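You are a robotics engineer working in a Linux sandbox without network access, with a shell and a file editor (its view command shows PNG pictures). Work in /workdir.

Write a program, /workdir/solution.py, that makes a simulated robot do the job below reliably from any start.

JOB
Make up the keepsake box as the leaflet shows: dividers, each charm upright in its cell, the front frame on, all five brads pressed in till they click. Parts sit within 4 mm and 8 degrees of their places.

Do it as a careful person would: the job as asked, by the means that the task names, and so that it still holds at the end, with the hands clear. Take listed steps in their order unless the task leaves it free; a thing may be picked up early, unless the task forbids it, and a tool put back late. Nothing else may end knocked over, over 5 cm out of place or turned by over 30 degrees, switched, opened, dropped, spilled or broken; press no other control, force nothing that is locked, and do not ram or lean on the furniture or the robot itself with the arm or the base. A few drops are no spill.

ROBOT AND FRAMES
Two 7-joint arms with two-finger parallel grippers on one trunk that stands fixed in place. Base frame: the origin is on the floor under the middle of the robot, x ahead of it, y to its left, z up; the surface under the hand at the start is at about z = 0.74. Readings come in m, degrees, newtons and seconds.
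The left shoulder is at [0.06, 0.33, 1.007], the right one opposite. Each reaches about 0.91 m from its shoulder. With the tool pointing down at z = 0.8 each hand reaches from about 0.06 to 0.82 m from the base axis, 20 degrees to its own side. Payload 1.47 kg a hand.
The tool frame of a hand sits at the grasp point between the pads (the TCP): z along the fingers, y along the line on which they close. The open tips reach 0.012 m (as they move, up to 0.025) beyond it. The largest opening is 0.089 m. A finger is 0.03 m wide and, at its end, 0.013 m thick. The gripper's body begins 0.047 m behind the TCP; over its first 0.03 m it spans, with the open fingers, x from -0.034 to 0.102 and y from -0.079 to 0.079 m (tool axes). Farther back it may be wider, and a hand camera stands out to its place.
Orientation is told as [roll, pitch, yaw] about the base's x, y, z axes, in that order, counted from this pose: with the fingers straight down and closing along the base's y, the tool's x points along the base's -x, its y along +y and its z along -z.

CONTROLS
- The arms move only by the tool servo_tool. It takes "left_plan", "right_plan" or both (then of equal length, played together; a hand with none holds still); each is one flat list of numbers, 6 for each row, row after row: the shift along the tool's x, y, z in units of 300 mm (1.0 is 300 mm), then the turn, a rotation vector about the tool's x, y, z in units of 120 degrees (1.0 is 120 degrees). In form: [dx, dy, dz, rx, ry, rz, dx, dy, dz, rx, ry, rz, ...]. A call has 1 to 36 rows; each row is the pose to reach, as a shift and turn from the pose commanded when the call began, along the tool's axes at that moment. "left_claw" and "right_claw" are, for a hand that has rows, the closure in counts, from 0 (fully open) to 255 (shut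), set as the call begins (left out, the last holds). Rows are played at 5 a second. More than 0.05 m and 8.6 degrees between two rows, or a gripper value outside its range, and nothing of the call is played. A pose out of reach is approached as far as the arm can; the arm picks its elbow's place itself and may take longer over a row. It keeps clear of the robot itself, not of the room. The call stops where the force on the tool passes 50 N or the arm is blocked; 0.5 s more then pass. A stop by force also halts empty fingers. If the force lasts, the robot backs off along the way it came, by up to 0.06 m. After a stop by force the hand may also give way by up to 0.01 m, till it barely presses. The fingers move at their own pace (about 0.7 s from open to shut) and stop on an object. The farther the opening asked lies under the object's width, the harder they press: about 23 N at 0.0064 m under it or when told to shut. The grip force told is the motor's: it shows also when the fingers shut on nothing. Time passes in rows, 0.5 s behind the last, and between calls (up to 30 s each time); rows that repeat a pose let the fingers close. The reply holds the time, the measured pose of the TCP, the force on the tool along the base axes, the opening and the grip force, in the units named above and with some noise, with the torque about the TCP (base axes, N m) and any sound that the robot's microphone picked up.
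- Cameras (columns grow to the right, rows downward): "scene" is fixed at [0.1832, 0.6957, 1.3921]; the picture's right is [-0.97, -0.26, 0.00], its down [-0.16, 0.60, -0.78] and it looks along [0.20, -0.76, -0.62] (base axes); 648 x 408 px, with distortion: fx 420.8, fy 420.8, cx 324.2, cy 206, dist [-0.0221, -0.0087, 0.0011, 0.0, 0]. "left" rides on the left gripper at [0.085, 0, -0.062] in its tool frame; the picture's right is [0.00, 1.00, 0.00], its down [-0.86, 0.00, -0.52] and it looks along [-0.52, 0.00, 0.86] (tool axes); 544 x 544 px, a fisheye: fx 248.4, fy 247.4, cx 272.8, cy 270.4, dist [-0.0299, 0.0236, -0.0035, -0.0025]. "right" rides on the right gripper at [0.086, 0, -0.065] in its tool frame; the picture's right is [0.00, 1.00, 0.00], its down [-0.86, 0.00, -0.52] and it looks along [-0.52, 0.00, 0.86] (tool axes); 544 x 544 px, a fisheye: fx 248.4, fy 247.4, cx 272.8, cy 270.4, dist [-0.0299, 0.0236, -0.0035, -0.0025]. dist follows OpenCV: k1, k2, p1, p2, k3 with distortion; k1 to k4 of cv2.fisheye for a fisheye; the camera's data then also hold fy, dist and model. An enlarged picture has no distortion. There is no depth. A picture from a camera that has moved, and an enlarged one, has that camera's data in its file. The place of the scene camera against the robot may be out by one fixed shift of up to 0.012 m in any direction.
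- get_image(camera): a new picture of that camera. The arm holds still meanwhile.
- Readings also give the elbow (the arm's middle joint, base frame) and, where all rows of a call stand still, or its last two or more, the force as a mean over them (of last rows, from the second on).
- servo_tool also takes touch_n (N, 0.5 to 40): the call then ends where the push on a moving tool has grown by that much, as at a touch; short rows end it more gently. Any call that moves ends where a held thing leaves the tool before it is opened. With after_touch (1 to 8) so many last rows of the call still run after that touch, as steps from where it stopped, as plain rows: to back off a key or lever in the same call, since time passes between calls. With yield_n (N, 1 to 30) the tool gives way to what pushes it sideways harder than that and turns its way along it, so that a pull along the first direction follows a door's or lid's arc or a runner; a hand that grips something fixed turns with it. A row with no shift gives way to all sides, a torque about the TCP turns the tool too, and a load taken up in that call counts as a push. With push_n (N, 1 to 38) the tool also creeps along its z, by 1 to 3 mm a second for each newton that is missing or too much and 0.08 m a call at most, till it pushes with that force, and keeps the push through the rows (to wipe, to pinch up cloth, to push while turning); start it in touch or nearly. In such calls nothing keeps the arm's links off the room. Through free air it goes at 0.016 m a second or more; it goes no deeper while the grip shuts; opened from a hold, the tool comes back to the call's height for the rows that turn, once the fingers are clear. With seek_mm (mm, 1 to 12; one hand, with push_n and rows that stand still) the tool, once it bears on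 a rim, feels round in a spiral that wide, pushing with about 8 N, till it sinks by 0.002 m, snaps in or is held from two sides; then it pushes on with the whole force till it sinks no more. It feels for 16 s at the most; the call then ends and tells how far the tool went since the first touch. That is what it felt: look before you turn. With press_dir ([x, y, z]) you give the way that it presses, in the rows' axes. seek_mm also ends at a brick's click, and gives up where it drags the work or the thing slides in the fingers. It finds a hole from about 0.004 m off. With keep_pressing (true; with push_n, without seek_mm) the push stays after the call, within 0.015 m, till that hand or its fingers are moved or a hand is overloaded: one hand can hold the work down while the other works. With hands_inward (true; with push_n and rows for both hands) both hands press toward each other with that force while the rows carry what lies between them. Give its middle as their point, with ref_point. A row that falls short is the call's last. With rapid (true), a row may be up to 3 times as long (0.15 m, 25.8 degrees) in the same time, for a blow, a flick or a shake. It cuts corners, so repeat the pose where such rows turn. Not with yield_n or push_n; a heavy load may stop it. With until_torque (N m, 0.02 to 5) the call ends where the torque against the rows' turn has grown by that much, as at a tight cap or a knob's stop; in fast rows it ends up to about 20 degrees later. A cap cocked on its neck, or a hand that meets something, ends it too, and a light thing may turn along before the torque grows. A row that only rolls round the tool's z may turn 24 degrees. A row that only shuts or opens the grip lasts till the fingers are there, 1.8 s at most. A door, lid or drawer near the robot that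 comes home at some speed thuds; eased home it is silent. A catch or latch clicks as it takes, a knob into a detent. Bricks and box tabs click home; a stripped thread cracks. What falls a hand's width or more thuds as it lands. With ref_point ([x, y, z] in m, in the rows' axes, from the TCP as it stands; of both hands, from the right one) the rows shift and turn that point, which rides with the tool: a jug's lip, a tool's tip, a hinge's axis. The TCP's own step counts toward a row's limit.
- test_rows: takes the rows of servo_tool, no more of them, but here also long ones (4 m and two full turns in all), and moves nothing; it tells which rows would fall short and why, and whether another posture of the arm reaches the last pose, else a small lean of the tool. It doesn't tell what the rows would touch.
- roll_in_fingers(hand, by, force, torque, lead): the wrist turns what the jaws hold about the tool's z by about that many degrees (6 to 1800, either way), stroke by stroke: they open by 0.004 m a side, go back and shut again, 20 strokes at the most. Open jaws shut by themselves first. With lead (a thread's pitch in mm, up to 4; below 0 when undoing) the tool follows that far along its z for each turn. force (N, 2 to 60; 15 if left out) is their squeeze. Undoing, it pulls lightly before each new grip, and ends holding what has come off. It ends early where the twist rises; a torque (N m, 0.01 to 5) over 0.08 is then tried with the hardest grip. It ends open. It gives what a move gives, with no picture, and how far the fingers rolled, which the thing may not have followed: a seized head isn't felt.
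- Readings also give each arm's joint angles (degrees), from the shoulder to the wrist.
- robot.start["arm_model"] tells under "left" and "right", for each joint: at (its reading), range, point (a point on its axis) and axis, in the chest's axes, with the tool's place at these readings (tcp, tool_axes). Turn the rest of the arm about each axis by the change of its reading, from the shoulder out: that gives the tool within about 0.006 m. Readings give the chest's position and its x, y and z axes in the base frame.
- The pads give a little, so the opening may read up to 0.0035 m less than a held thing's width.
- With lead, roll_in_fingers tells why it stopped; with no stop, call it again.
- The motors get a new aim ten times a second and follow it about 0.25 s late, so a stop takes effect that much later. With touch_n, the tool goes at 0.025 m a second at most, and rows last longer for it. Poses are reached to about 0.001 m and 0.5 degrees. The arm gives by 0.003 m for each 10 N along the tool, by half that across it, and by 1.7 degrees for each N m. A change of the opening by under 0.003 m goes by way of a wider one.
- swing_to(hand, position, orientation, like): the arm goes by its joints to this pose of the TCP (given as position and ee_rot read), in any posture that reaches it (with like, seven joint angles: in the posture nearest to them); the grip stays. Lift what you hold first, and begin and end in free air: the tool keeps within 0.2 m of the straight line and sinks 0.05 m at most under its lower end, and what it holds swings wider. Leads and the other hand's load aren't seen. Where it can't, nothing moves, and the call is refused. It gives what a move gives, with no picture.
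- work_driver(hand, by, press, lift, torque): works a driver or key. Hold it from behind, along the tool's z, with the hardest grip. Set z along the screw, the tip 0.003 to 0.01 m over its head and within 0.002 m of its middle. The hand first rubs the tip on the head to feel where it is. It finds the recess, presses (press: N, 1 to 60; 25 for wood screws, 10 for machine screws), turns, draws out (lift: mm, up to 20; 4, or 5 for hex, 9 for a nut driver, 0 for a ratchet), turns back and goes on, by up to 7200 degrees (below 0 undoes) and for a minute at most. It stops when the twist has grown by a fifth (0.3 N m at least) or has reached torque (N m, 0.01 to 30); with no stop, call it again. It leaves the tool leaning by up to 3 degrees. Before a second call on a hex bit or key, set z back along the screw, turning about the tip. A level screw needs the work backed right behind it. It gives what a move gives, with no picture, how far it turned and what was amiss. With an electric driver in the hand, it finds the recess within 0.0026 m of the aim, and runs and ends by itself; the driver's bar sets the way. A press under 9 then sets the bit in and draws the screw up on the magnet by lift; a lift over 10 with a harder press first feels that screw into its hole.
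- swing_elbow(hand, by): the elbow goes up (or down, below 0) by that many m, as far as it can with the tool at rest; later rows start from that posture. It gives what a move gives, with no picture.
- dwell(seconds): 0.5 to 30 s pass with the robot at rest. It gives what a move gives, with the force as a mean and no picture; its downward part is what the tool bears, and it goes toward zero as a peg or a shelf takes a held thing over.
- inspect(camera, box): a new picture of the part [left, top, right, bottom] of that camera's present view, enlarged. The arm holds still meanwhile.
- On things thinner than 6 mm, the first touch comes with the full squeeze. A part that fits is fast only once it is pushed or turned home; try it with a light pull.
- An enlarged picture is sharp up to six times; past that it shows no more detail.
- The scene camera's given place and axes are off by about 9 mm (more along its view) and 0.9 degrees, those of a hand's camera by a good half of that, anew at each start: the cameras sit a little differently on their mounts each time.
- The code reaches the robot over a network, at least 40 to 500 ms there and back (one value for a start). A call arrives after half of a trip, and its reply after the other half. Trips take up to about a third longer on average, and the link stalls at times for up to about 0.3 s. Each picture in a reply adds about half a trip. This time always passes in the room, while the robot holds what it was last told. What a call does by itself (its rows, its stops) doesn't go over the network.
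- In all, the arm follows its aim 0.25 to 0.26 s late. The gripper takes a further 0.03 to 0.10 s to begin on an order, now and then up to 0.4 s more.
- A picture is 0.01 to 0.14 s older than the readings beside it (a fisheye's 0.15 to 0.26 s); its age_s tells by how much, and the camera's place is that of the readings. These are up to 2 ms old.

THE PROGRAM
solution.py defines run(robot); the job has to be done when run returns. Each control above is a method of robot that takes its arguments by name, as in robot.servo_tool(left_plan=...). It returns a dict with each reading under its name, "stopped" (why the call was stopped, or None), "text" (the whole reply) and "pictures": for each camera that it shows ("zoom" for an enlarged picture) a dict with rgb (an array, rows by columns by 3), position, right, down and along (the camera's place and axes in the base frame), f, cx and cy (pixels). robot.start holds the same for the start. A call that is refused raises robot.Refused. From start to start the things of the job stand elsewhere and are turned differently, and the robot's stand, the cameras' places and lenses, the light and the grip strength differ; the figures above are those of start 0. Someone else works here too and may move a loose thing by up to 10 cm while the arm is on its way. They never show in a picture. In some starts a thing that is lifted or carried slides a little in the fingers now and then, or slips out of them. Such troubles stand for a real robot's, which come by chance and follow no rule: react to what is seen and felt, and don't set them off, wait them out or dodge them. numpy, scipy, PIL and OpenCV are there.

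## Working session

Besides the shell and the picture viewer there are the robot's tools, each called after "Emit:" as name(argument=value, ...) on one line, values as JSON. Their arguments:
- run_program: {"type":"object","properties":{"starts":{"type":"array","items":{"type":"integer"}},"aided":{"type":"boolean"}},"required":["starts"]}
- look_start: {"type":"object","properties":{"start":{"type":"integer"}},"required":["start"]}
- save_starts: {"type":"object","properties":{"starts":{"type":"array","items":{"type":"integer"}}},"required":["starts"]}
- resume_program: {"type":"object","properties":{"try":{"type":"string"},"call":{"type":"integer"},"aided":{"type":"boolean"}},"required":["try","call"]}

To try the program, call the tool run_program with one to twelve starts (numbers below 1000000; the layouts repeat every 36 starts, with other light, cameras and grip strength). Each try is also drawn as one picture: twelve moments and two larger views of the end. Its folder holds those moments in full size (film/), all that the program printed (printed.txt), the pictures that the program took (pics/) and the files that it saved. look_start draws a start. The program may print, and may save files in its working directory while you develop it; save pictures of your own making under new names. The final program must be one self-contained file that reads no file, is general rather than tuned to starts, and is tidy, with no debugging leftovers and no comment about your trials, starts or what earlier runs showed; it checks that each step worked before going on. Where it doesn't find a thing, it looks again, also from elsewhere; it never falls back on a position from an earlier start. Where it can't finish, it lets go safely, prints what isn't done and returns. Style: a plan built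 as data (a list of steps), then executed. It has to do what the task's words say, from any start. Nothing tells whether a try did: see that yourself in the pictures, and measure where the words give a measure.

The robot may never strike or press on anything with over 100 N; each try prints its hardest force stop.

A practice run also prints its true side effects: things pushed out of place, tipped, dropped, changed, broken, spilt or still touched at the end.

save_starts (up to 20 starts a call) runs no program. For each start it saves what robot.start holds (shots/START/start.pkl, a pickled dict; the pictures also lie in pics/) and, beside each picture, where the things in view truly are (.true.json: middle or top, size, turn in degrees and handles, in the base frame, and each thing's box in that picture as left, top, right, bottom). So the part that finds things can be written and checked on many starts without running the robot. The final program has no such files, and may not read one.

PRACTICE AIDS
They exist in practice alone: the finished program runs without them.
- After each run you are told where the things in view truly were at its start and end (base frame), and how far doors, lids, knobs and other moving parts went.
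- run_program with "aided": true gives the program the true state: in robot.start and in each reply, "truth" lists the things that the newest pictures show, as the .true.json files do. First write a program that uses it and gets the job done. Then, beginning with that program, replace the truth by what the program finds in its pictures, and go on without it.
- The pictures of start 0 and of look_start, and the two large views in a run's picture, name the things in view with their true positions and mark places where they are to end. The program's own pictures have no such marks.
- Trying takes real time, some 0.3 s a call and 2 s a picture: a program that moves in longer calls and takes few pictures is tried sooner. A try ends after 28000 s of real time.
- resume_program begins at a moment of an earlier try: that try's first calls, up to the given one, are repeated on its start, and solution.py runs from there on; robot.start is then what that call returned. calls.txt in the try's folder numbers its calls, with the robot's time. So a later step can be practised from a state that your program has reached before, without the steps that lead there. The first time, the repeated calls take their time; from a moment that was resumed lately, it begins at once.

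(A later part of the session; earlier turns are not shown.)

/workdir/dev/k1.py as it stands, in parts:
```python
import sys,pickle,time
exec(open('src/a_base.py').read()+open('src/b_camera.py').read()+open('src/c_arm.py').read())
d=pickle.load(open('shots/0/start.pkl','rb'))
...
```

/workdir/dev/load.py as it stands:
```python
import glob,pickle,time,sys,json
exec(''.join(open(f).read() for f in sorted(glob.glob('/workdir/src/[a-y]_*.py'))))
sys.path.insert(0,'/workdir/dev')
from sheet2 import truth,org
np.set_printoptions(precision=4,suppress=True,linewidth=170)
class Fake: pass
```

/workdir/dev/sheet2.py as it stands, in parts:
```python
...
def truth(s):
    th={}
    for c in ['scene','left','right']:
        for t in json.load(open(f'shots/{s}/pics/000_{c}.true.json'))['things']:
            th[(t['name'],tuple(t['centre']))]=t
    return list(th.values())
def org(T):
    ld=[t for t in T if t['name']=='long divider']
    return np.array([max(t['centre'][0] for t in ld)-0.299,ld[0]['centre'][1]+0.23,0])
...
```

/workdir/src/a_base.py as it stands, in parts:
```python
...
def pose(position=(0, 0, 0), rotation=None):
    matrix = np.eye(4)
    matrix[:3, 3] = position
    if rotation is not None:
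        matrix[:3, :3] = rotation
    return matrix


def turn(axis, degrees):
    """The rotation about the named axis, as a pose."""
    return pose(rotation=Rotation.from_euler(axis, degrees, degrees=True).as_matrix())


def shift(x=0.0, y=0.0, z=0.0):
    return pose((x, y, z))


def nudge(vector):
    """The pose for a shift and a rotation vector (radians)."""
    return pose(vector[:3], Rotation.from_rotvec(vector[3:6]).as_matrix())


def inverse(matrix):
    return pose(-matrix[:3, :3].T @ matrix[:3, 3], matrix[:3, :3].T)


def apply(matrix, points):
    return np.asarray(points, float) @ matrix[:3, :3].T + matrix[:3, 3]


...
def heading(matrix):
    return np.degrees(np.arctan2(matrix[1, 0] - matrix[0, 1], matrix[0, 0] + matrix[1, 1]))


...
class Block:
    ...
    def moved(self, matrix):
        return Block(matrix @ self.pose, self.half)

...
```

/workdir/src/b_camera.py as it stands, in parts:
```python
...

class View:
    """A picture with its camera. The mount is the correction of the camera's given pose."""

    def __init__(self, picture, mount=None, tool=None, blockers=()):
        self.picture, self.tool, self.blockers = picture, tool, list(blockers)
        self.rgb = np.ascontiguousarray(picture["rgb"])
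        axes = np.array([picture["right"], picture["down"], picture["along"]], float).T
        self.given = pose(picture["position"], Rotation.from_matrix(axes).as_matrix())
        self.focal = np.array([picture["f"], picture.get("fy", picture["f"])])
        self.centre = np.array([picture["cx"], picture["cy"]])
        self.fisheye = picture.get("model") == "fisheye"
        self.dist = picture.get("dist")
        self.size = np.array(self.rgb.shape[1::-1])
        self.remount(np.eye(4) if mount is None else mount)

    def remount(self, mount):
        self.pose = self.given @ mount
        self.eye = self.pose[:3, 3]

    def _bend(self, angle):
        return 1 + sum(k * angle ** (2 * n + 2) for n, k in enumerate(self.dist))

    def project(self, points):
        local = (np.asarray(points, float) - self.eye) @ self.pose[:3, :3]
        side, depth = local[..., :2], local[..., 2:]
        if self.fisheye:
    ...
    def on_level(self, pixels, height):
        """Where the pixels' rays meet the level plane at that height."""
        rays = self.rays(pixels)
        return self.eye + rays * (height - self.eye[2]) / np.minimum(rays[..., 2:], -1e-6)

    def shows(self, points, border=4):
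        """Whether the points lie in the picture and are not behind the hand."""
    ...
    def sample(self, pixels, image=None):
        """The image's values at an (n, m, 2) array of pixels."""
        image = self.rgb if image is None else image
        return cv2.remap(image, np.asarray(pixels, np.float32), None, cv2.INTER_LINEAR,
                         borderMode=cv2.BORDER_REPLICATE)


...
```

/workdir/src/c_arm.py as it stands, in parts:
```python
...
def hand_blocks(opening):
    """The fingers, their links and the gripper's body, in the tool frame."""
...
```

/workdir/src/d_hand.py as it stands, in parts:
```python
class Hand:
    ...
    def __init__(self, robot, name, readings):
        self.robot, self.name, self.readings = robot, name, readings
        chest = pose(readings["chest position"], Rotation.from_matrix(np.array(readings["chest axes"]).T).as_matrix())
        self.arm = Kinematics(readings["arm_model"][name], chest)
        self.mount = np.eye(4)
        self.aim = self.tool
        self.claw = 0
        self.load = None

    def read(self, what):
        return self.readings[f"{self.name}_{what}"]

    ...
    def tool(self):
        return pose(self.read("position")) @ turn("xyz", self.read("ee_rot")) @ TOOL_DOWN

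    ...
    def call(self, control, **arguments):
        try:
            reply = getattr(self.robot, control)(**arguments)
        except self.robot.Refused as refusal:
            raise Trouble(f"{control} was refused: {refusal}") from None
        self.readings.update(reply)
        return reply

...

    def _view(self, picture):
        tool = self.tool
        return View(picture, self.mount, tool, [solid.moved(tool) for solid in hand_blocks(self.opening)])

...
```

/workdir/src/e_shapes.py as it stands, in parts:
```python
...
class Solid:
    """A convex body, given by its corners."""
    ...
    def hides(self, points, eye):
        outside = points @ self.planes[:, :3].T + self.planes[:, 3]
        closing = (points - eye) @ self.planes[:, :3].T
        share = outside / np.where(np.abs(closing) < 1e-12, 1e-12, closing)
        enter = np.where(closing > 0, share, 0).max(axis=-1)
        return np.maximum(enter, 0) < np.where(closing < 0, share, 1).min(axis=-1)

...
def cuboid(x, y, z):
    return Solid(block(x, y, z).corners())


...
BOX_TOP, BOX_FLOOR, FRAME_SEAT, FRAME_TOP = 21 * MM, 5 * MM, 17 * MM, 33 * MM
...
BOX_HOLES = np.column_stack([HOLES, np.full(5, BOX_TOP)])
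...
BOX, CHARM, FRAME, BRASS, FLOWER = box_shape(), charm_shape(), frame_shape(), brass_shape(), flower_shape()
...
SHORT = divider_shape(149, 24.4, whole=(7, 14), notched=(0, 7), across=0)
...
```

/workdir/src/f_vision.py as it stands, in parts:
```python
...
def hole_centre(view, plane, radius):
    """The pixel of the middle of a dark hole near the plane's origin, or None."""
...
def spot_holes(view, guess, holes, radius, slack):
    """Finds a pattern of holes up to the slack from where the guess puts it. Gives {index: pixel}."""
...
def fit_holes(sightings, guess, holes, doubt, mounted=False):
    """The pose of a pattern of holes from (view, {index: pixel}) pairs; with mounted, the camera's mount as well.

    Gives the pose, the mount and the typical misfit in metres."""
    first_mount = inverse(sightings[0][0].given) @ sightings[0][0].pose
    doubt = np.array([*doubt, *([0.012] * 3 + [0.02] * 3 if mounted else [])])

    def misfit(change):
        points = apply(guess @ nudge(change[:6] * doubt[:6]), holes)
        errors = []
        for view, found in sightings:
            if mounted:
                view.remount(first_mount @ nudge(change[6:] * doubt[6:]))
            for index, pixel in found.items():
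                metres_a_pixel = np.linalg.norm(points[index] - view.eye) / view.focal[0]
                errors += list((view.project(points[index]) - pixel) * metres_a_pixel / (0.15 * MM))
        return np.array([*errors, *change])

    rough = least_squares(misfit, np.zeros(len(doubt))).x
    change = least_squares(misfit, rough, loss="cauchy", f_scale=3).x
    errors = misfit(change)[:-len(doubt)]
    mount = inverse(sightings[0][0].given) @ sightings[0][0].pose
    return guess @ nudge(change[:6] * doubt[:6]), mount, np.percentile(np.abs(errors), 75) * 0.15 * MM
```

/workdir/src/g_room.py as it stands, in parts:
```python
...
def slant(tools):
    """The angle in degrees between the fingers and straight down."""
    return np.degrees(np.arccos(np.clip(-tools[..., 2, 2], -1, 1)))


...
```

```bash
cd /workdir; cat >> dev/load.py <<'E'
def loadview(path,mount=None):
    d=pickle.load(open(path,'rb')); v=View(d['picture'],d['mount'] if mount is None else mount,d['tool'],[b.moved(d['tool']) for b in hand_blocks(d['opening'])]); v.meta=d
    return v
DATA=sorted(glob.glob('/workdir/runs/01[12]_start*'),key=lambda d:int(d.split('start')[-1]))
E
cat > /tmp/t.py <<'E'
exec(open('/workdir/dev/load.py').read())
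for d in DATA[:4]:
  s=int(d.split('start')[-1]); o=org(truth(s))
  for h in ('left','right'):
    cal=pickle.load(open(f'{d}/{h}_cal.pk','rb')); box=cal['box']
    sight=[]
    for k in range(4):
        v=loadview(f'{d}/{h}_cal{k}.pkl',cal['mount']); f=spot_holes(v,box,BOX_HOLES,2.3*MM,0.004); sight.append((v,f))
        b,_,mis=fit_holes([(v,f)],box,BOX_HOLES,[.02,.02,.02,.1,.1,.1])
        e=inverse(box)@b
        res=np.array([v.on_level(f[i],0.770)[:2]-apply(box,BOX_HOLES[i])[:2] for i in f])*1000
        rel=inverse(v.tool)@v.given
        print(s,h,k,'yaw %4.0f'%heading(v.tool@TOOL_DOWN),'sl %2.0f'%slant(v.tool),'d',np.round(e[:3,3]*1000,1),np.round(Rotation.from_matrix(e[:3,:3]).as_rotvec(degrees=True),2),'mis %.2f'%(mis*1000),'| cam',np.round(rel[:3,3]*1000,1),np.round(Rotation.from_matrix(rel[:3,:3]).as_rotvec(degrees=True),2),v.picture['age_s'])
E
python3 /tmp/t.py
```

```text
1 left 0 yaw    0 sl  0 d [-0.1 -0.2  0.1] [0.14 0.04 0.03] mis 0.05 | cam [ 85.5  -0.4 -65.4] [-24.38 -24.36  87.71] 0.237
1 left 1 yaw   90 sl 40 d [-0.1  0.1 -0.1] [-0.01  0.03 -0.02] mis 0.04 | cam [ 86.6  -0.9 -64.8] [-24.43 -24.42  87.58] 0.235
1 left 2 yaw -150 sl 40 d [0.1 0.1 0.2] [-0.17  0.28 -0.  ] mis 0.07 | cam [ 87.4   0.8 -64.7] [-24.44 -24.42  87.62] 0.254
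1 left 3 yaw -120 sl 40 d [ 0.1 -0.  -0.1] [-0.02 -0.14  0.03] mis 0.03 | cam [ 86.7   1.4 -64.4] [-24.4  -24.46  87.65] 0.26
1 right 0 yaw  120 sl  0 d [0.2 0.1 0.2] [-0.12  0.11  0.04] mis 0.04 | cam [ 87.   -0.3 -65.2] [-24.41 -24.38  87.63] 0.232
1 right 1 yaw -180 sl 40 d [-0.1 -0.1 -0. ] [-0.04 -0.13  0.01] mis 0.01 | cam [ 86.7   0.6 -64.4] [-24.41 -24.44  87.65] 0.219
1 right 2 yaw  -60 sl 40 d [0.  0.1 0.1] [-0.05  0.02  0.  ] mis 0.03 | cam [ 86.4   0.2 -65.3] [-24.43 -24.43  87.59] 0.238
1 right 3 yaw   30 sl 28 d [ 0.1 -0.1 -0.2] [ 0.15 -0.    0.09] mis 0.07 | cam [ 86.   -0.7 -64.7] [-24.45 -24.38  87.63] 0.215
2 left 0 yaw    0 sl  0 d [0.  0.1 0. ] [-0.05  0.02 -0.02] mis 0.02 | cam [ 85.5   0.9 -65.2] [-24.48 -24.33  87.68] 0.23
2 left 1 yaw  120 sl 40 d [ 0. -0.  0.] [0.04 0.   0.01] mis 0.03 | cam [ 86.5  -1.1 -65.6] [-24.47 -24.47  87.6 ] 0.236
2 left 2 yaw -120 sl 40 d [-0.1 -0.  -0. ] [0.   0.02 0.01] mis 0.04 | cam [ 87.3   0.4 -64.4] [-24.29 -24.44  87.7 ] 0.232
2 left 3 yaw   90 sl 40 d [ 0. -0. -0.] [-0.01 -0.05 -0.01] mis 0.04 | cam [ 85.7  -0.9 -65. ] [-24.53 -24.41  87.66] 0.243
2 right 0 yaw  120 sl  0 d [ 0.1 -0.1  0.4] [-0.16 -0.02  0.01] mis 0.03 | cam [ 86.6  -0.3 -65.3] [-24.42 -24.5   87.6 ] 0.23
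2 right 1 yaw -180 sl 40 d [ 0.  -0.1 -0.2] [-0.06 -0.06  0.01] mis 0.02 | cam [ 87.4   0.1 -64.7] [-24.42 -24.55  87.61] 0.232
2 right 2 yaw  -60 sl 40 d [ 0.1 -0.   0.3] [-0.09 -0.03  0.01] mis 0.02 | cam [ 86.7   0.3 -65.5] [-24.37 -24.27  87.65] 0.237
2 right 3 yaw   30 sl 40 d [ 0.  -0.2 -0.4] [-0.06 -0.1   0.  ] mis 0.07 | cam [ 85.8  -0.6 -65.1] [-24.42 -24.29  87.6 ] 0.227
4 left 0 yaw    0 sl  0 d [-0.   0.   0.1] [-0.03  0.03 -0.02] mis 0.04 | cam [ 85.7   0.8 -65. ] [-24.48 -24.38  87.52] 0.192
4 left 1 yaw   90 sl 40 d [ 0. -0. -0.] [ 0.01  0.   -0.02] mis 0.01 | cam [ 85.9  -0.6 -65.7] [-24.4  -24.46  87.57] 0.199
4 left 2 yaw -150 sl 40 d [-0.  -0.   0.2] [-0.06  0.06  0.  ] mis 0.04 | cam [ 87.4  -0.7 -64.7] [-24.31 -24.35  87.5 ] 0.201
4 left 3 yaw -120 sl 40 d [ 0.  -0.1 -0.2] [ 0.01 -0.03  0.03] mis 0.04 | cam [ 87.4   0.1 -64.5] [-24.41 -24.33  87.56] 0.188
4 right 0 yaw  120 sl  0 d [ 0.  -0.  -0.1] [ 0.03 -0.04 -0.02] mis 0.05 | cam [ 86.6  -0.6 -65.3] [-24.4  -24.5   87.53] 0.209
4 right 1 yaw -180 sl 40 d [ 0.  -0.  -0.1] [-0.01  0.06 -0.02] mis 0.03 | cam [ 87.2   0.  -64.7] [-24.32 -24.36  87.58] 0.227
4 right 2 yaw  -60 sl 40 d [-0.  -0.1  0.1] [ 0.01 -0.06  0.01] mis 0.05 | cam [ 86.6   0.4 -65.4] [-24.4  -24.42  87.5 ] 0.222
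4 right 3 yaw  -30 sl 28 d [-0.1  0.1  0.2] [-0.06  0.03 -0.02] mis 0.06 | cam [ 85.8   0.4 -65.1] [-24.45 -24.35  87.52] 0.219
5 left 0 yaw    0 sl  0 d [-0.1 -0.3  0.3] [0.17 0.05 0.06] mis 0.03 | cam [ 87.4  -0.3 -65.3] [-24.41 -24.48  87.58] 0.241
5 left 1 yaw   90 sl 40 d [-0.1  0.1 -0. ] [ 0.09  0.16 -0.05] mis 0.02 | cam [ 86.9   1.2 -65. ] [-24.38 -24.44  87.67] 0.226
5 left 2 yaw -150 sl 40 d [0. 0. 0.] [-0.11  0.07 -0.01] mis 0.03 | cam [ 85.8  -0.6 -65.4] [-24.48 -24.3   87.63] 0.221
5 left 3 yaw -120 sl 40 d [0.1 0.1 0.1] [ 0.01 -0.07  0.04] mis 0.04 | cam [ 86.4  -0.5 -65.6] [-24.49 -24.38  87.6 ] 0.243
5 right 0 yaw  120 sl  0 d [ 0.1  0.1 -0.1] [-0.06  0.12  0.04] mis 0.03 | cam [ 85.8   0.  -65.4] [-24.39 -24.43  87.66] 0.193
5 right 1 yaw  180 sl 40 d [-0.1 -0.   0. ] [-0.04 -0.05  0.  ] mis 0.03 | cam [ 86.2  -0.  -65.7] [-24.38 -24.35  87.67] 0.168
5 right 2 yaw  -60 sl 40 d [ 0.1  0.1 -0.1] [ 0.    0.02 -0.  ] mis 0.03 | cam [ 87.2  -0.1 -64.9] [-24.45 -24.36  87.61] 0.193
5 right 3 yaw   30 sl 28 d [-0.2 -0.2  0.1] [0.1  0.07 0.08] mis 0.05 | cam [ 86.4   0.3 -65.5] [-24.34 -24.44  87.57] 0.174
```

```bash
cd /workdir; cat > /tmp/t.py <<'E'
exec(open('/workdir/dev/load.py').read())
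for d in DATA[:7]:
  s=int(d.split('start')[-1]); o=org(truth(s))
  for h in ('left','right'):
    cal=pickle.load(open(f'{d}/{h}_cal.pk','rb')); box=cal['box']
    sight=[]
    for n in [f'{h}_cal{k}' for k in range(4)]+[f'{h}_survey0',f'{h}_survey1']+(['leafw','leaf'] if h=='left' else []):
        v=loadview(f'{d}/{n}.pkl',cal['mount']); f={i:hole_centre(v,box@pose(BOX_HOLES[i]),2.3*MM) for i in range(5)}
        f={i:p for i,p in f.items() if p is not None}
        if f: sight.append((v,f))
    C=inverse(sight[0][0].tool)@sight[0][0].given
    out=[]
    for model in 'ABD':
        def mis(x):
            P=apply(box@nudge(x[:6]),BOX_HOLES*[1+x[15],1+x[16],1]); e=[]
            for v,f in sight:
                if model=='A': M=v.given
                if model=='B': M=v.tool@C
                if model=='D': M=pose(v.given[:3,3],Rotation.from_rotvec(x[12:15]).as_matrix()@v.given[:3,:3])
                v.pose=M@cal['mount']@nudge(x[6:12]); v.eye=v.pose[:3,3]
                for i,p in f.items(): e+=list((v.project(P[i])-p)*np.linalg.norm(P[i]-v.eye)/v.focal[0]*1000*(0.5 if v.fisheye else 1))
            return np.array(e+list(x[12:15]*1))
        r=least_squares(mis,np.zeros(17),x_scale=1e-3,loss='soft_l1',f_scale=0.2); b=box@nudge(r.x[:6])
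        out.append(f"{model} rms {np.sqrt(np.mean(r.fun**2)):.3f} {np.round((b[:3,3]-o-[0.438,0.005,0.749])*1000,1)} {np.round(Rotation.from_matrix(b[:3,:3]).as_rotvec(degrees=True),2)} s{np.round(r.x[15:]*1000,1)}")
    print(s,h[0],sum(len(f) for v,f in sight),' | '.join(out[:2]),'|',out[2][:12])
E
python3 /tmp/t.py
```

```text
1 l 32 A rms 0.196 [ 0.8 -0.2  0.3] [ 0.03 -0.06 -0.17] s[1.9 1.8] | B rms 0.170 [-0.2  0.1  0.2] [-0.04 -0.05 -0.08] s[-0.1 -0.4] | D rms 0.152 
1 r 24 A rms 0.147 [ 0.2 -0.6  0.6] [ 0.   -0.   -0.11] s[1.9 2.1] | B rms 0.164 [-0.2 -0.2  0.2] [-0.05 -0.02 -0.13] s[1.2 1.3] | D rms 0.078 
2 l 34 A rms 0.160 [0.6 1.3 0.1] [0.04 0.05 0.08] s[1.6 1.2] | B rms 0.168 [-0.2  0.1  0.2] [-0.08  0.03  0.12] s[1.2 0.4] | D rms 0.158 
2 r 23 A rms 0.116 [0.4 0.7 0.6] [ 0.15  0.05 -0.05] s[1.1 1.2] | B rms 0.077 [ 0.1  0.2 -0. ] [-0.01 -0.07 -0.02] s[1.2 0.8] | D rms 0.055 
4 l 32 A rms 0.179 [0.8 1.3 0. ] [ 0.08 -0.08 -0.07] s[3.2 3.2] | B rms 0.164 [ 0.1  0.1 -0.7] [-0.03  0.01  0.04] s[4.8 4.6] | D rms 0.164 
4 r 24 A rms 0.088 [0.7 0.5 0.5] [ 0.04 -0.05  0.01] s[0.8 1.2] | B rms 0.142 [-0.1  0.2 -0.4] [ 0.02  0.04 -0.07] s[2.8 3.3] | D rms 0.057 
5 l 34 A rms 0.197 [-0.8  0.   0.2] [-0.06 -0.08 -0.07] s[5.3 4.2] | B rms 0.180 [-0.1  0.3 -0.1] [ 0.07 -0.04 -0.05] s[2.9 2.3] | D rms 0.174 
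5 r 24 A rms 0.136 [-0.4  0.4  0.5] [-0.07 -0.09 -0.09] s[2.1 2.3] | B rms 0.101 [-0.   0.1 -0.2] [ 0.01 -0.04 -0.06] s[1.4 1.5] | D rms 0.056 
9 l 35 A rms 0.162 [-0.9 -0.6  0.1] [-0.02 -0.03 -0.13] s[3.5 3.2] | B rms 0.191 [-0.1  0.1 -0.3] [-0.02 -0.03 -0.09] s[4.4 3.4] | D rms 0.141 
9 r 26 A rms 0.097 [-0.7 -0.   0.6] [ 0.   -0.05 -0.07] s[2.2 2.4] | B rms 0.141 [-0.1 -0.1 -0.1] [ 0.01 -0.06 -0.1 ] s[2.3 2.4] | D rms 0.060 
10 l 29 A rms 0.132 [0.9 0.8 0.4] [-0.03 -0.02 -0.  ] s[4.1 3.8] | B rms 0.151 [-0.3  0.3  0.4] [-0.01 -0.03 -0.01] s[1.6 1.6] | D rms 0.124 
10 r 24 A rms 0.119 [0.5 0.1 0.5] [ 0.01 -0.02 -0.07] s[1.4 1.7] | B rms 0.102 [-0.1  0.2 -0. ] [-0.   -0.06 -0.03] s[1.5 1.4] | D rms 0.093 
12 l 35 A rms 0.175 [-0.7 -0.5  0. ] [-0.09  0.03  0.13] s[3.5 3.3] | B rms 0.193 [ 0.1  0.2 -0.6] [-0.03 -0.02  0.03] s[3.  2.5] | D rms 0.172 
12 r 24 A rms 0.133 [-0.5  0.1  0. ] [-0.08  0.02 -0.01] s[3.6 3.6] | B rms 0.078 [-0.1  0.2 -0.1] [-0.02 -0.03  0.02] s[1.4 1.6] | D rms 0.060 
```

```bash
cd /workdir; python3 - <<'E'
s=open('src/b_camera.py').read()
a=s.index('class View'); b=s.index('    def _bend')
s=s[:a]+'''class View:
    """A picture from a hand's camera, with the tool's pose and the camera's pose in the tool frame (its mount)."""

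    def __init__(self, picture, tool, mount, white, blockers):
        self.picture, self.tool, self.white, self.blockers = picture, tool, white, blockers
        self.rgb = np.ascontiguousarray(picture["rgb"])
        self.focal = np.array([picture["f"], picture.get("fy", picture["f"])])
        self.centre = np.array([picture["cx"], picture["cy"]])
        self.fisheye = picture.get("model") == "fisheye"
        self.dist = picture.get("dist")
        self.size = np.array(self.rgb.shape[1::-1])
        self.remount(mount)

    def remount(self, mount):
        self.mount, self.pose = mount, self.tool @ mount
        self.eye = self.pose[:3, 3]

'''+s[b:]
open('src/b_camera.py','w').write(s)

s=open('src/d_hand.py').read()
s=s.replace('''        self.mount = np.eye(4)
''','''        self.lens = readings["pictures"][name]
        axes = Rotation.from_matrix(np.array([self.lens[axis] for axis in ("right", "down", "along")]).T).as_matrix()
        self.mount = inverse(self.tool) @ pose(self.lens["position"], axes)
        self.white = np.full(3, 200.0)
''')
a=s.index('    def _view'); 
s=s[:a]+'''    def view_of(self, picture):
        tool = self.tool
        return View(picture, tool, self.mount, self.white, [solid.moved(tool) for solid in hand_blocks(self.opening)])

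    def look(self):
        return self.view_of(self.call("get_image", camera=self.name)["pictures"][self.name])

    def look_closely(self, points):
        """An enlarged picture of the part of the view that holds the points."""
        wide = self.view_of(self.lens)
        pixels = wide.project(points)
        low, high = pixels.min(axis=0), pixels.max(axis=0)
        half = np.clip((high - low).max() / 2 + 8, 45, 170)
        middle = np.clip((low + high) / 2, half + 20, wide.size - half - 20)
        box = [int(value) for value in (*(middle - half), *(middle + half))]
        return self.view_of(self.call("inspect", camera=self.name, box=box)["pictures"]["zoom"])


'''
open('src/d_hand.py','w').write(s)

s=open('src/f_vision.py').read()
s=s.replace("first_mount = inverse(sightings[0][0].given) @ sightings[0][0].pose","first_mount = sightings[0][0].mount")
s=s.replace("    mount = inverse(sightings[0][0].given) @ sightings[0][0].pose\n    return guess @ nudge(change[:6] * doubt[:6]), mount,","    return guess @ nudge(change[:6] * doubt[:6]), sightings[0][0].mount,")
open('src/f_vision.py','w').write(s)

s=open('src/e_shapes.py').read()
for x,y in [('88.8','89'),('100.8','101'),('48.9','49'),('56.9','57'),('81.8','82'),('93.8','94'),('74.8','75'),('86.8','87'),('70.8','71'),('82.8','83'),('28.4','28.5'),('24.4','24.5')]: s=s.replace(x,y)
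open('src/e_shapes.py','w').write(s)
E
cat > dev/load.py <<'E'
import os; os.environ['OMP_NUM_THREADS']='1'
import glob,pickle,time,sys,json
exec(compile(''.join(open(f).read() for f in sorted(glob.glob('/workdir/src/[a-y]_*.py'))),'ALL','exec'))
sys.path.insert(0,'/workdir/dev')
from sheet2 import truth,org
np.set_printoptions(precision=4,suppress=True,linewidth=170)
class Fake: pass
def rawview(path,mount=None,white=None):
    d=pickle.load(open(path,'rb')); p=d['picture']
    if mount is None: mount=inverse(d['tool'])@pose(p['position'],Rotation.from_matrix(np.array([p['right'],p['down'],p['along']]).T).as_matrix())@d['mount']
    v=View(p,d['tool'],mount,np.full(3,200.) if white is None else white,[b.moved(d['tool']) for b in hand_blocks(d['opening'])]); v.meta=d
    return v
def loadview(path):
    d,n=os.path.split(path); h='left' if n.startswith(('left','frame','strip','short','leaf')) else 'right'
    cal=pickle.load(open(f'{d}/{h}_calB.pk','rb'))
    return rawview(path,cal['mount'],cal.get('white'))
DATA=sorted(glob.glob('/workdir/runs/01[12]_start*'),key=lambda d:int(d.split('start')[-1]))
def num(d): return int(d.split('start')[-1])
def truebox(s): o=org(truth(s)); return shift(0.438+o[0],0.005+o[1],0.749)
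CH=['blue snowflake','yellow balloon','green bird','pink cat','red heart','cream birdcage','teal key','purple flower','orange camera']
def tpose(t,shape):
    R=turn('z',t['yaw']+90+(90 if shape is SHORT else 0))
    return pose(t['centre'])@R@pose(-shape.middle-(np.array([0,0,1*MM]) if shape is CHARM else 0))
E
cat > dev/recal.py <<'E'
exec(open('/workdir/dev/load.py').read())
for d in DATA:
  s=num(d); out=[]
  for h in ('left','right'):
    box=truebox(s); sight=[]
    m=rawview(f'{d}/{h}_cal0.pkl').mount
    for k in range(4):
        v=rawview(f'{d}/{h}_cal{k}.pkl',m); sight.append((v,spot_holes(v,box,BOX_HOLES,2.3*MM,0.02)))
    box,m,mis=fit_holes(sight,box,BOX_HOLES,[.02,.02,.01,.002,.002,.2],True)
    w=rawview(f'{d}/{h}_calw.pkl',m)
    def med(v,pts):
        pts=np.array(pts); ok=v.shows(pts); return np.median(v.sample(v.project(pts[ok])[None])[0],axis=0)
    rim=apply(box,[(x,y,BOX_TOP) for x in np.linspace(-.07,.07,20) for y in (-.094,.094)]+[(x,y,BOX_TOP) for y in np.linspace(-.08,.08,20) for x in (-.082,.082)])
    mat=apply(box,[(x,y,0) for x in np.linspace(-.2,.1,20) for y in np.linspace(-.35,.35,30)])
    tab=apply(box,[(x,y,-.009) for x in np.linspace(-.2,.1,20) for y in (-.5,-.45,.42,.45,.5)])
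    R,M,Tb=[med(w,p) for p in (rim,mat,tab)]
    pickle.dump(dict(box=box,mount=m,white=R/[0.80,0.775,0.675]),open(f'{d}/{h}_calB.pk','wb'))
    e=inverse(truebox(s))@box
    print(s,h[0],np.round(e[:3,3]*1000,1),'%.2f mis %.2f'%(heading(e),mis*1000),'table',Tb,'mat/t',np.round(M/Tb,2),'rim/t',np.round(R/Tb,2),'rim/mat',np.round(R/M,2))
E
python3 dev/recal.py
```

```text
1 l [-0.1  0.1  0.2] -0.22 mis 0.15 table [199.  187.  175.5] mat/t [0.57 0.52 0.46] rim/t [0.79 0.74 0.67] rim/mat [1.39 1.43 1.44]
1 r [-0.2 -0.1  0.2] -0.41 mis 0.18 table [200. 190. 179.] mat/t [0.57 0.52 0.48] rim/t [0.83 0.79 0.71] rim/mat [1.45 1.52 1.49]
2 l [-0.2  0.1  0.1] -0.03 mis 0.11 table [202. 201. 185.] mat/t [0.56 0.51 0.46] rim/t [0.81 0.76 0.69] rim/mat [1.44 1.5  1.49]
2 r [0.  0.2 0. ] 0.11 mis 0.08 table [194.  187.  171.5] mat/t [0.59 0.54 0.48] rim/t [0.86 0.81 0.72] rim/mat [1.46 1.5  1.49]
4 l [ 0.1  0.2 -0.7] 0.19 mis 0.11 table [189.5 179.5 168. ] mat/t [0.6  0.55 0.49] rim/t [0.84 0.8  0.71] rim/mat [1.39 1.45 1.46]
4 r [-0.1  0.3 -0.4] -0.17 mis 0.18 table [191. 179. 166.] mat/t [0.58 0.53 0.47] rim/t [0.84 0.8  0.7 ] rim/mat [1.46 1.53 1.49]
5 l [-0.   0.3 -0. ] -0.26 mis 0.13 table [189. 191. 186.] mat/t [0.56 0.52 0.47] rim/t [0.84 0.8  0.72] rim/mat [1.51 1.55 1.53]
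5 r [-0.   0.1 -0.2] -0.04 mis 0.11 table [167.  161.5 158. ] mat/t [0.57 0.54 0.49] rim/t [0.87 0.83 0.73] rim/mat [1.51 1.54 1.5 ]
9 l [-0.1  0.  -0.3] 0.12 mis 0.18 table [215. 208. 197.] mat/t [0.6  0.55 0.5 ] rim/t [0.86 0.82 0.74] rim/mat [1.43 1.49 1.48]
9 r [-0.  -0.1 -0.1] 0.08 mis 0.16 table [195. 197. 186.] mat/t [0.61 0.56 0.52] rim/t [0.9  0.86 0.77] rim/mat [1.47 1.52 1.5 ]
10 l [-0.3  0.3  0.4] -0.08 mis 0.17 table [157. 168. 169.] mat/t [0.54 0.5  0.46] rim/t [0.8  0.76 0.68] rim/mat [1.48 1.52 1.49]
10 r [-0.1  0.2 -0. ] 0.04 mis 0.13 table [165.  156.5 144. ] mat/t [0.59 0.54 0.49] rim/t [0.9  0.85 0.74] rim/mat [1.51 1.56 1.53]
12 l [ 0.2  0.2 -0.6] -0.40 mis 0.16 table [201. 199. 189.] mat/t [0.56 0.51 0.47] rim/t [0.78 0.74 0.66] rim/mat [1.39 1.45 1.41]
12 r [-0.1  0.2 -0.1] -0.08 mis 0.09 table [182.5 180.5 172. ] mat/t [0.57 0.53 0.48] rim/t [0.85 0.81 0.73] rim/mat [1.5  1.54 1.52]
14 l [ 0.   0.4 -0.2] -0.11 mis 0.09 table [171. 173. 167.] mat/t [0.59 0.55 0.5 ] rim/t [0.84 0.8  0.72] rim/mat [1.42 1.45 1.44]
14 r [-0.   0.2 -0.1] -0.02 mis 0.10 table [197. 196. 189.] mat/t [0.59 0.55 0.51] rim/t [0.9  0.86 0.78] rim/mat [1.53 1.56 1.52]
25 l [ 0.1  0.1 -0.1] 0.15 mis 0.10 table [225. 223. 218.] mat/t [0.55 0.51 0.46] rim/t [0.78 0.75 0.67] rim/mat [1.43 1.46 1.45]
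25 r [-0.1  0.3 -0.3] 0.08 mis 0.11 table [188. 186. 179.] mat/t [0.58 0.54 0.49] rim/t [0.87 0.83 0.74] rim/mat [1.5  1.54 1.53]
27 l [ 0.1  0.  -0.4] 0.23 mis 0.16 table [198. 198. 195.] mat/t [0.58 0.54 0.49] rim/t [0.86 0.82 0.74] rim/mat [1.48 1.51 1.49]
27 r [ 0.   0.2 -0. ] 0.13 mis 0.10 table [213.  204.5 195.5] mat/t [0.6  0.55 0.51] rim/t [0.91 0.87 0.79] rim/mat [1.52 1.57 1.55]
29 l [-0.   0.2 -0.2] 0.18 mis 0.14 table [206. 198. 187.] mat/t [0.57 0.53 0.48] rim/t [0.82 0.77 0.7 ] rim/mat [1.44 1.46 1.46]
29 r [-0.   0.2  0.5] 0.12 mis 0.17 table [182. 176. 168.] mat/t [0.6  0.55 0.51] rim/t [0.91 0.86 0.78] rim/mat [1.51 1.56 1.54]
31 l [-0.1  0.2  0.2] 0.04 mis 0.09 table [201. 194. 176.] mat/t [0.54 0.49 0.45] rim/t [0.76 0.73 0.64] rim/mat [1.42 1.47 1.44]
31 r [ 0.   0.4 -0.4] 0.08 mis 0.16 table [185. 174. 158.] mat/t [0.59 0.55 0.5 ] rim/t [0.91 0.86 0.76] rim/mat [1.53 1.57 1.52]
35 l [-0.1  0.2  0.2] 0.13 mis 0.09 table [210. 206. 202.] mat/t [0.6  0.55 0.5 ] rim/t [0.85 0.81 0.73] rim/mat [1.41 1.47 1.44]
35 r [-0.   0.2 -0.1] -0.10 mis 0.10 table [180. 183. 186.] mat/t [0.61 0.56 0.51] rim/t [0.92 0.87 0.79] rim/mat [1.52 1.57 1.55]
```

```bash
cd /workdir; sed -i 's/0.80,0.775,0.675/0.85,0.81,0.73/' dev/recal.py; python3 dev/recal.py >/dev/null; python3 - <<'E'
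s=open('src/b_camera.py').read()
s=s.replace("class View:",'''def tones(rgb, white):
    """Colours as a log brightness and two log ratios that give the hue (their angle) and its depth (their length)."""
    logs = np.log(np.asarray(rgb, np.float32) / white.astype(np.float32) + 0.03)
    return logs @ np.array([[0.333, 0.333, 0.333], [0.816, -0.408, -0.408], [0, 0.707, -0.707]], np.float32).T


class View:''')
open('src/b_camera.py','w').write(s)
E
cat > /tmp/t.py <<'E'
exec(open('/workdir/dev/load.py').read())
from collections import defaultdict
S=defaultdict(list)
def take(name,v,pts,solids=(),P=np.eye(4)):
    pts=np.array(pts,float); ok=v.shows(apply(P,pts))
    for so in solids: ok&=~so.hides(pts,apply(inverse(P),v.eye))
    if ok.any(): S[name].append(tones(v.sample(v.project(apply(P,pts[ok]))[None])[0],v.white))
g=np.linspace(-1,1,9)
for d in DATA:
    s=num(d); T=truth(s); box=truebox(s)
    for t in T:
        n=t['name'].split()[0]
        if 'mount' in t['name'] and t['tilt']==0:
            P=tpose(t,CHARM)
            for k in range(2):
                if not os.path.exists(f'{d}/{n}_{k}.pkl'): continue
                v=loadview(f'{d}/{n}_{k}.pkl')
                pts=[(a*18*MM,b*22*MM,3.1*MM) for a in g for b in g if max(abs(a)*18,abs(b)*22)>16]+[p for a in g for z in (8,12,16,20) for sg in (-1,1) for p in ((sg*14.1*MM,a*11*MM,z*MM),(a*11*MM,sg*14.1*MM,z*MM))]
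                take(n,v,pts,CHARM.solids+[cuboid((-15.5,15.5),(-15.5,15.5),(23,27))],P)
    for k in range(2):
        v=loadview(f'{d}/frame_{k}.pkl')
        if s!=5:
            take('frame',v,[(.005+sg*.081,.243+y,.016) for sg in (-1,1) for y in np.linspace(-.08,.08,30)],P=box)
            take('frameside',v,[(.005+sg*.0936,.243+y,.009) for sg in (-1,1) for y in np.linspace(-.08,.08,30)],FRAME.solids*0+[Solid(apply(shift(.005,.243,0),so.corners)) for so in FRAME.solids],P=box)
        take('mat',v,[(.005+x*.03,.243+y*.04,0) for x in g for y in g],P=box)
        v=loadview(f'{d}/short_{k}.pkl'); take('div',v,[(-.139,y,.014) for y in np.linspace(-.07,.07,40)],P=box)
        if abs(v.eye[0]-box[0,3]+.139)>.05: take('divside',v,[(-.139+np.sign(v.eye[0]-box[0,3]+.139)*.0025,y,.010) for y in np.linspace(-.04,.04,40)],P=box)
        v=loadview(f'{d}/strip1_{k}.pkl'); take('strip',v,[(-.157+x*.009,.241+y,.022) for x in g for y in (-.026,-.022,.022,.026)],P=box)
        take('stripside',v,[(-.157+np.sign(v.eye[0]-box[0,3]+.157)*.012,.241+y*.04,z) for y in g for z in (.008,.014)],P=box)
        if s in (1,5,29,12,25,4,31):
            take('brass',v,[(-.157+x*.005,.241+y*.005+sg*.047,.030) for x in g for y in g for sg in (-1,1)],P=box)
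            take('petal',v,[(-.157+np.cos(a)*.008,.241+np.sin(a)*.008,.031) for a in np.linspace(0,6.28,30)],P=box)
        v=loadview(f'{d}/left_cal{k}.pkl'); take('box',v,[(x*.06,y*.07,.005) for x in g for y in g]+[(sg*.082,y*.08+.005,.021) for sg in (-1,1) for y in g],P=box)
    v=loadview(f'{d}/right_survey0.pkl'); take('table',v,[(x*.15,-.51,-.009) for x in g],P=box); take('wood',v,[(x*.15,-.57,-.009) for x in g],P=box)
for n,l in S.items():
    a=np.concatenate(l); hue=np.degrees(np.arctan2(a[:,2],a[:,1])); m=np.median(hue); hue=(hue-m+180)%360-180+m; q=[2,15,50,85,98]
    print(n.ljust(9),'L',np.round(np.percentile(a[:,0],q),2),'hue',np.round(np.percentile(hue,q)),'sat',np.round(np.percentile(np.hypot(a[:,1],a[:,2]),q),2))
E
python3 /tmp/t.py
```

```text
blue      L [-1.61 -1.37 -1.08 -0.72 -0.5 ] hue [-143. -142. -140. -138. -136.] sat [0.35 0.39 0.44 0.48 0.52]
yellow    L [-1.38 -1.19 -0.88 -0.51 -0.32] hue [46. 48. 49. 50. 51.] sat [0.64 0.7  0.78 0.87 0.96]
green     L [-1.62 -1.43 -1.16 -0.8  -0.53] hue [ 85.  93. 101. 104. 107.] sat [0.28 0.31 0.34 0.37 0.41]
pink      L [-1.11 -0.91 -0.65 -0.28 -0.13] hue [-20. -18. -15. -11.  -8.] sat [0.27 0.29 0.33 0.36 0.41]
red       L [-1.69 -1.42 -1.16 -0.81 -0.57] hue [0. 2. 3. 5. 8.] sat [0.52 0.56 0.63 0.68 0.74]
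cream     L [-0.97 -0.76 -0.48 -0.11  0.09] hue [37. 41. 44. 47. 49.] sat [0.13 0.14 0.19 0.26 0.31]
teal      L [-1.55 -1.29 -1.   -0.65 -0.43] hue [172. 177. 179. 181. 183.] sat [0.34 0.39 0.44 0.48 0.53]
purple    L [-1.58 -1.31 -0.95 -0.63 -0.48] hue [-86. -84. -80. -66. -46.] sat [0.23 0.27 0.3  0.33 0.35]
orange    L [-1.48 -1.27 -0.99 -0.6  -0.45] hue [27. 29. 30. 32. 34.] sat [0.62 0.68 0.76 0.85 0.9 ]
frame     L [-1.38 -1.08 -0.67 -0.49 -0.35] hue [20. 23. 25. 28. 31.] sat [0.18 0.25 0.32 0.41 0.48]
mat       L [-1.   -0.84 -0.68 -0.55 -0.46] hue [25. 30. 35. 39. 44.] sat [0.07 0.08 0.09 0.1  0.11]
div       L [-1.53 -1.35 -1.15 -0.99 -0.81] hue [32. 33. 34. 36. 37.] sat [0.43 0.47 0.51 0.54 0.58]
strip     L [-0.67 -0.57 -0.42 -0.24 -0.08] hue [35. 36. 38. 40. 41.] sat [0.34 0.36 0.39 0.42 0.45]
stripside L [-1.56 -1.3  -1.08 -0.65 -0.36] hue [14. 35. 36. 38. 39.] sat [0.25 0.3  0.38 0.47 0.52]
brass     L [-1.07 -0.86 -0.57 -0.23  0.08] hue [45. 46. 47. 48. 53.] sat [0.45 0.69 0.75 0.81 0.86]
petal     L [-1.44 -1.31 -1.1  -0.81 -0.36] hue [-7. -5. -3. -1.  0.] sat [0.31 0.6  0.82 0.95 1.12]
box       L [-0.63 -0.4  -0.22 -0.08  0.02] hue [37. 40. 43. 45. 48.] sat [0.09 0.09 0.11 0.13 0.14]
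divside   L [-1.48 -1.23 -1.13 -0.98 -0.78] hue [39. 40. 41. 43. 45.] sat [0.25 0.31 0.39 0.41 0.43]
table     L [-0.03  0.03  0.12  0.18  0.25] hue [-176. -145.   -1.   52.  157.] sat [0.   0.   0.01 0.02 0.02]
wood      L [-0.61 -0.42 -0.21 -0.1  -0.04] hue [39. 40. 41. 42. 43.] sat [0.28 0.3  0.34 0.36 0.38]
frameside L [-2.19 -1.78 -1.29 -1.04 -0.97] hue [23. 25. 28. 31. 36.] sat [0.21 0.25 0.32 0.41 0.49]
```

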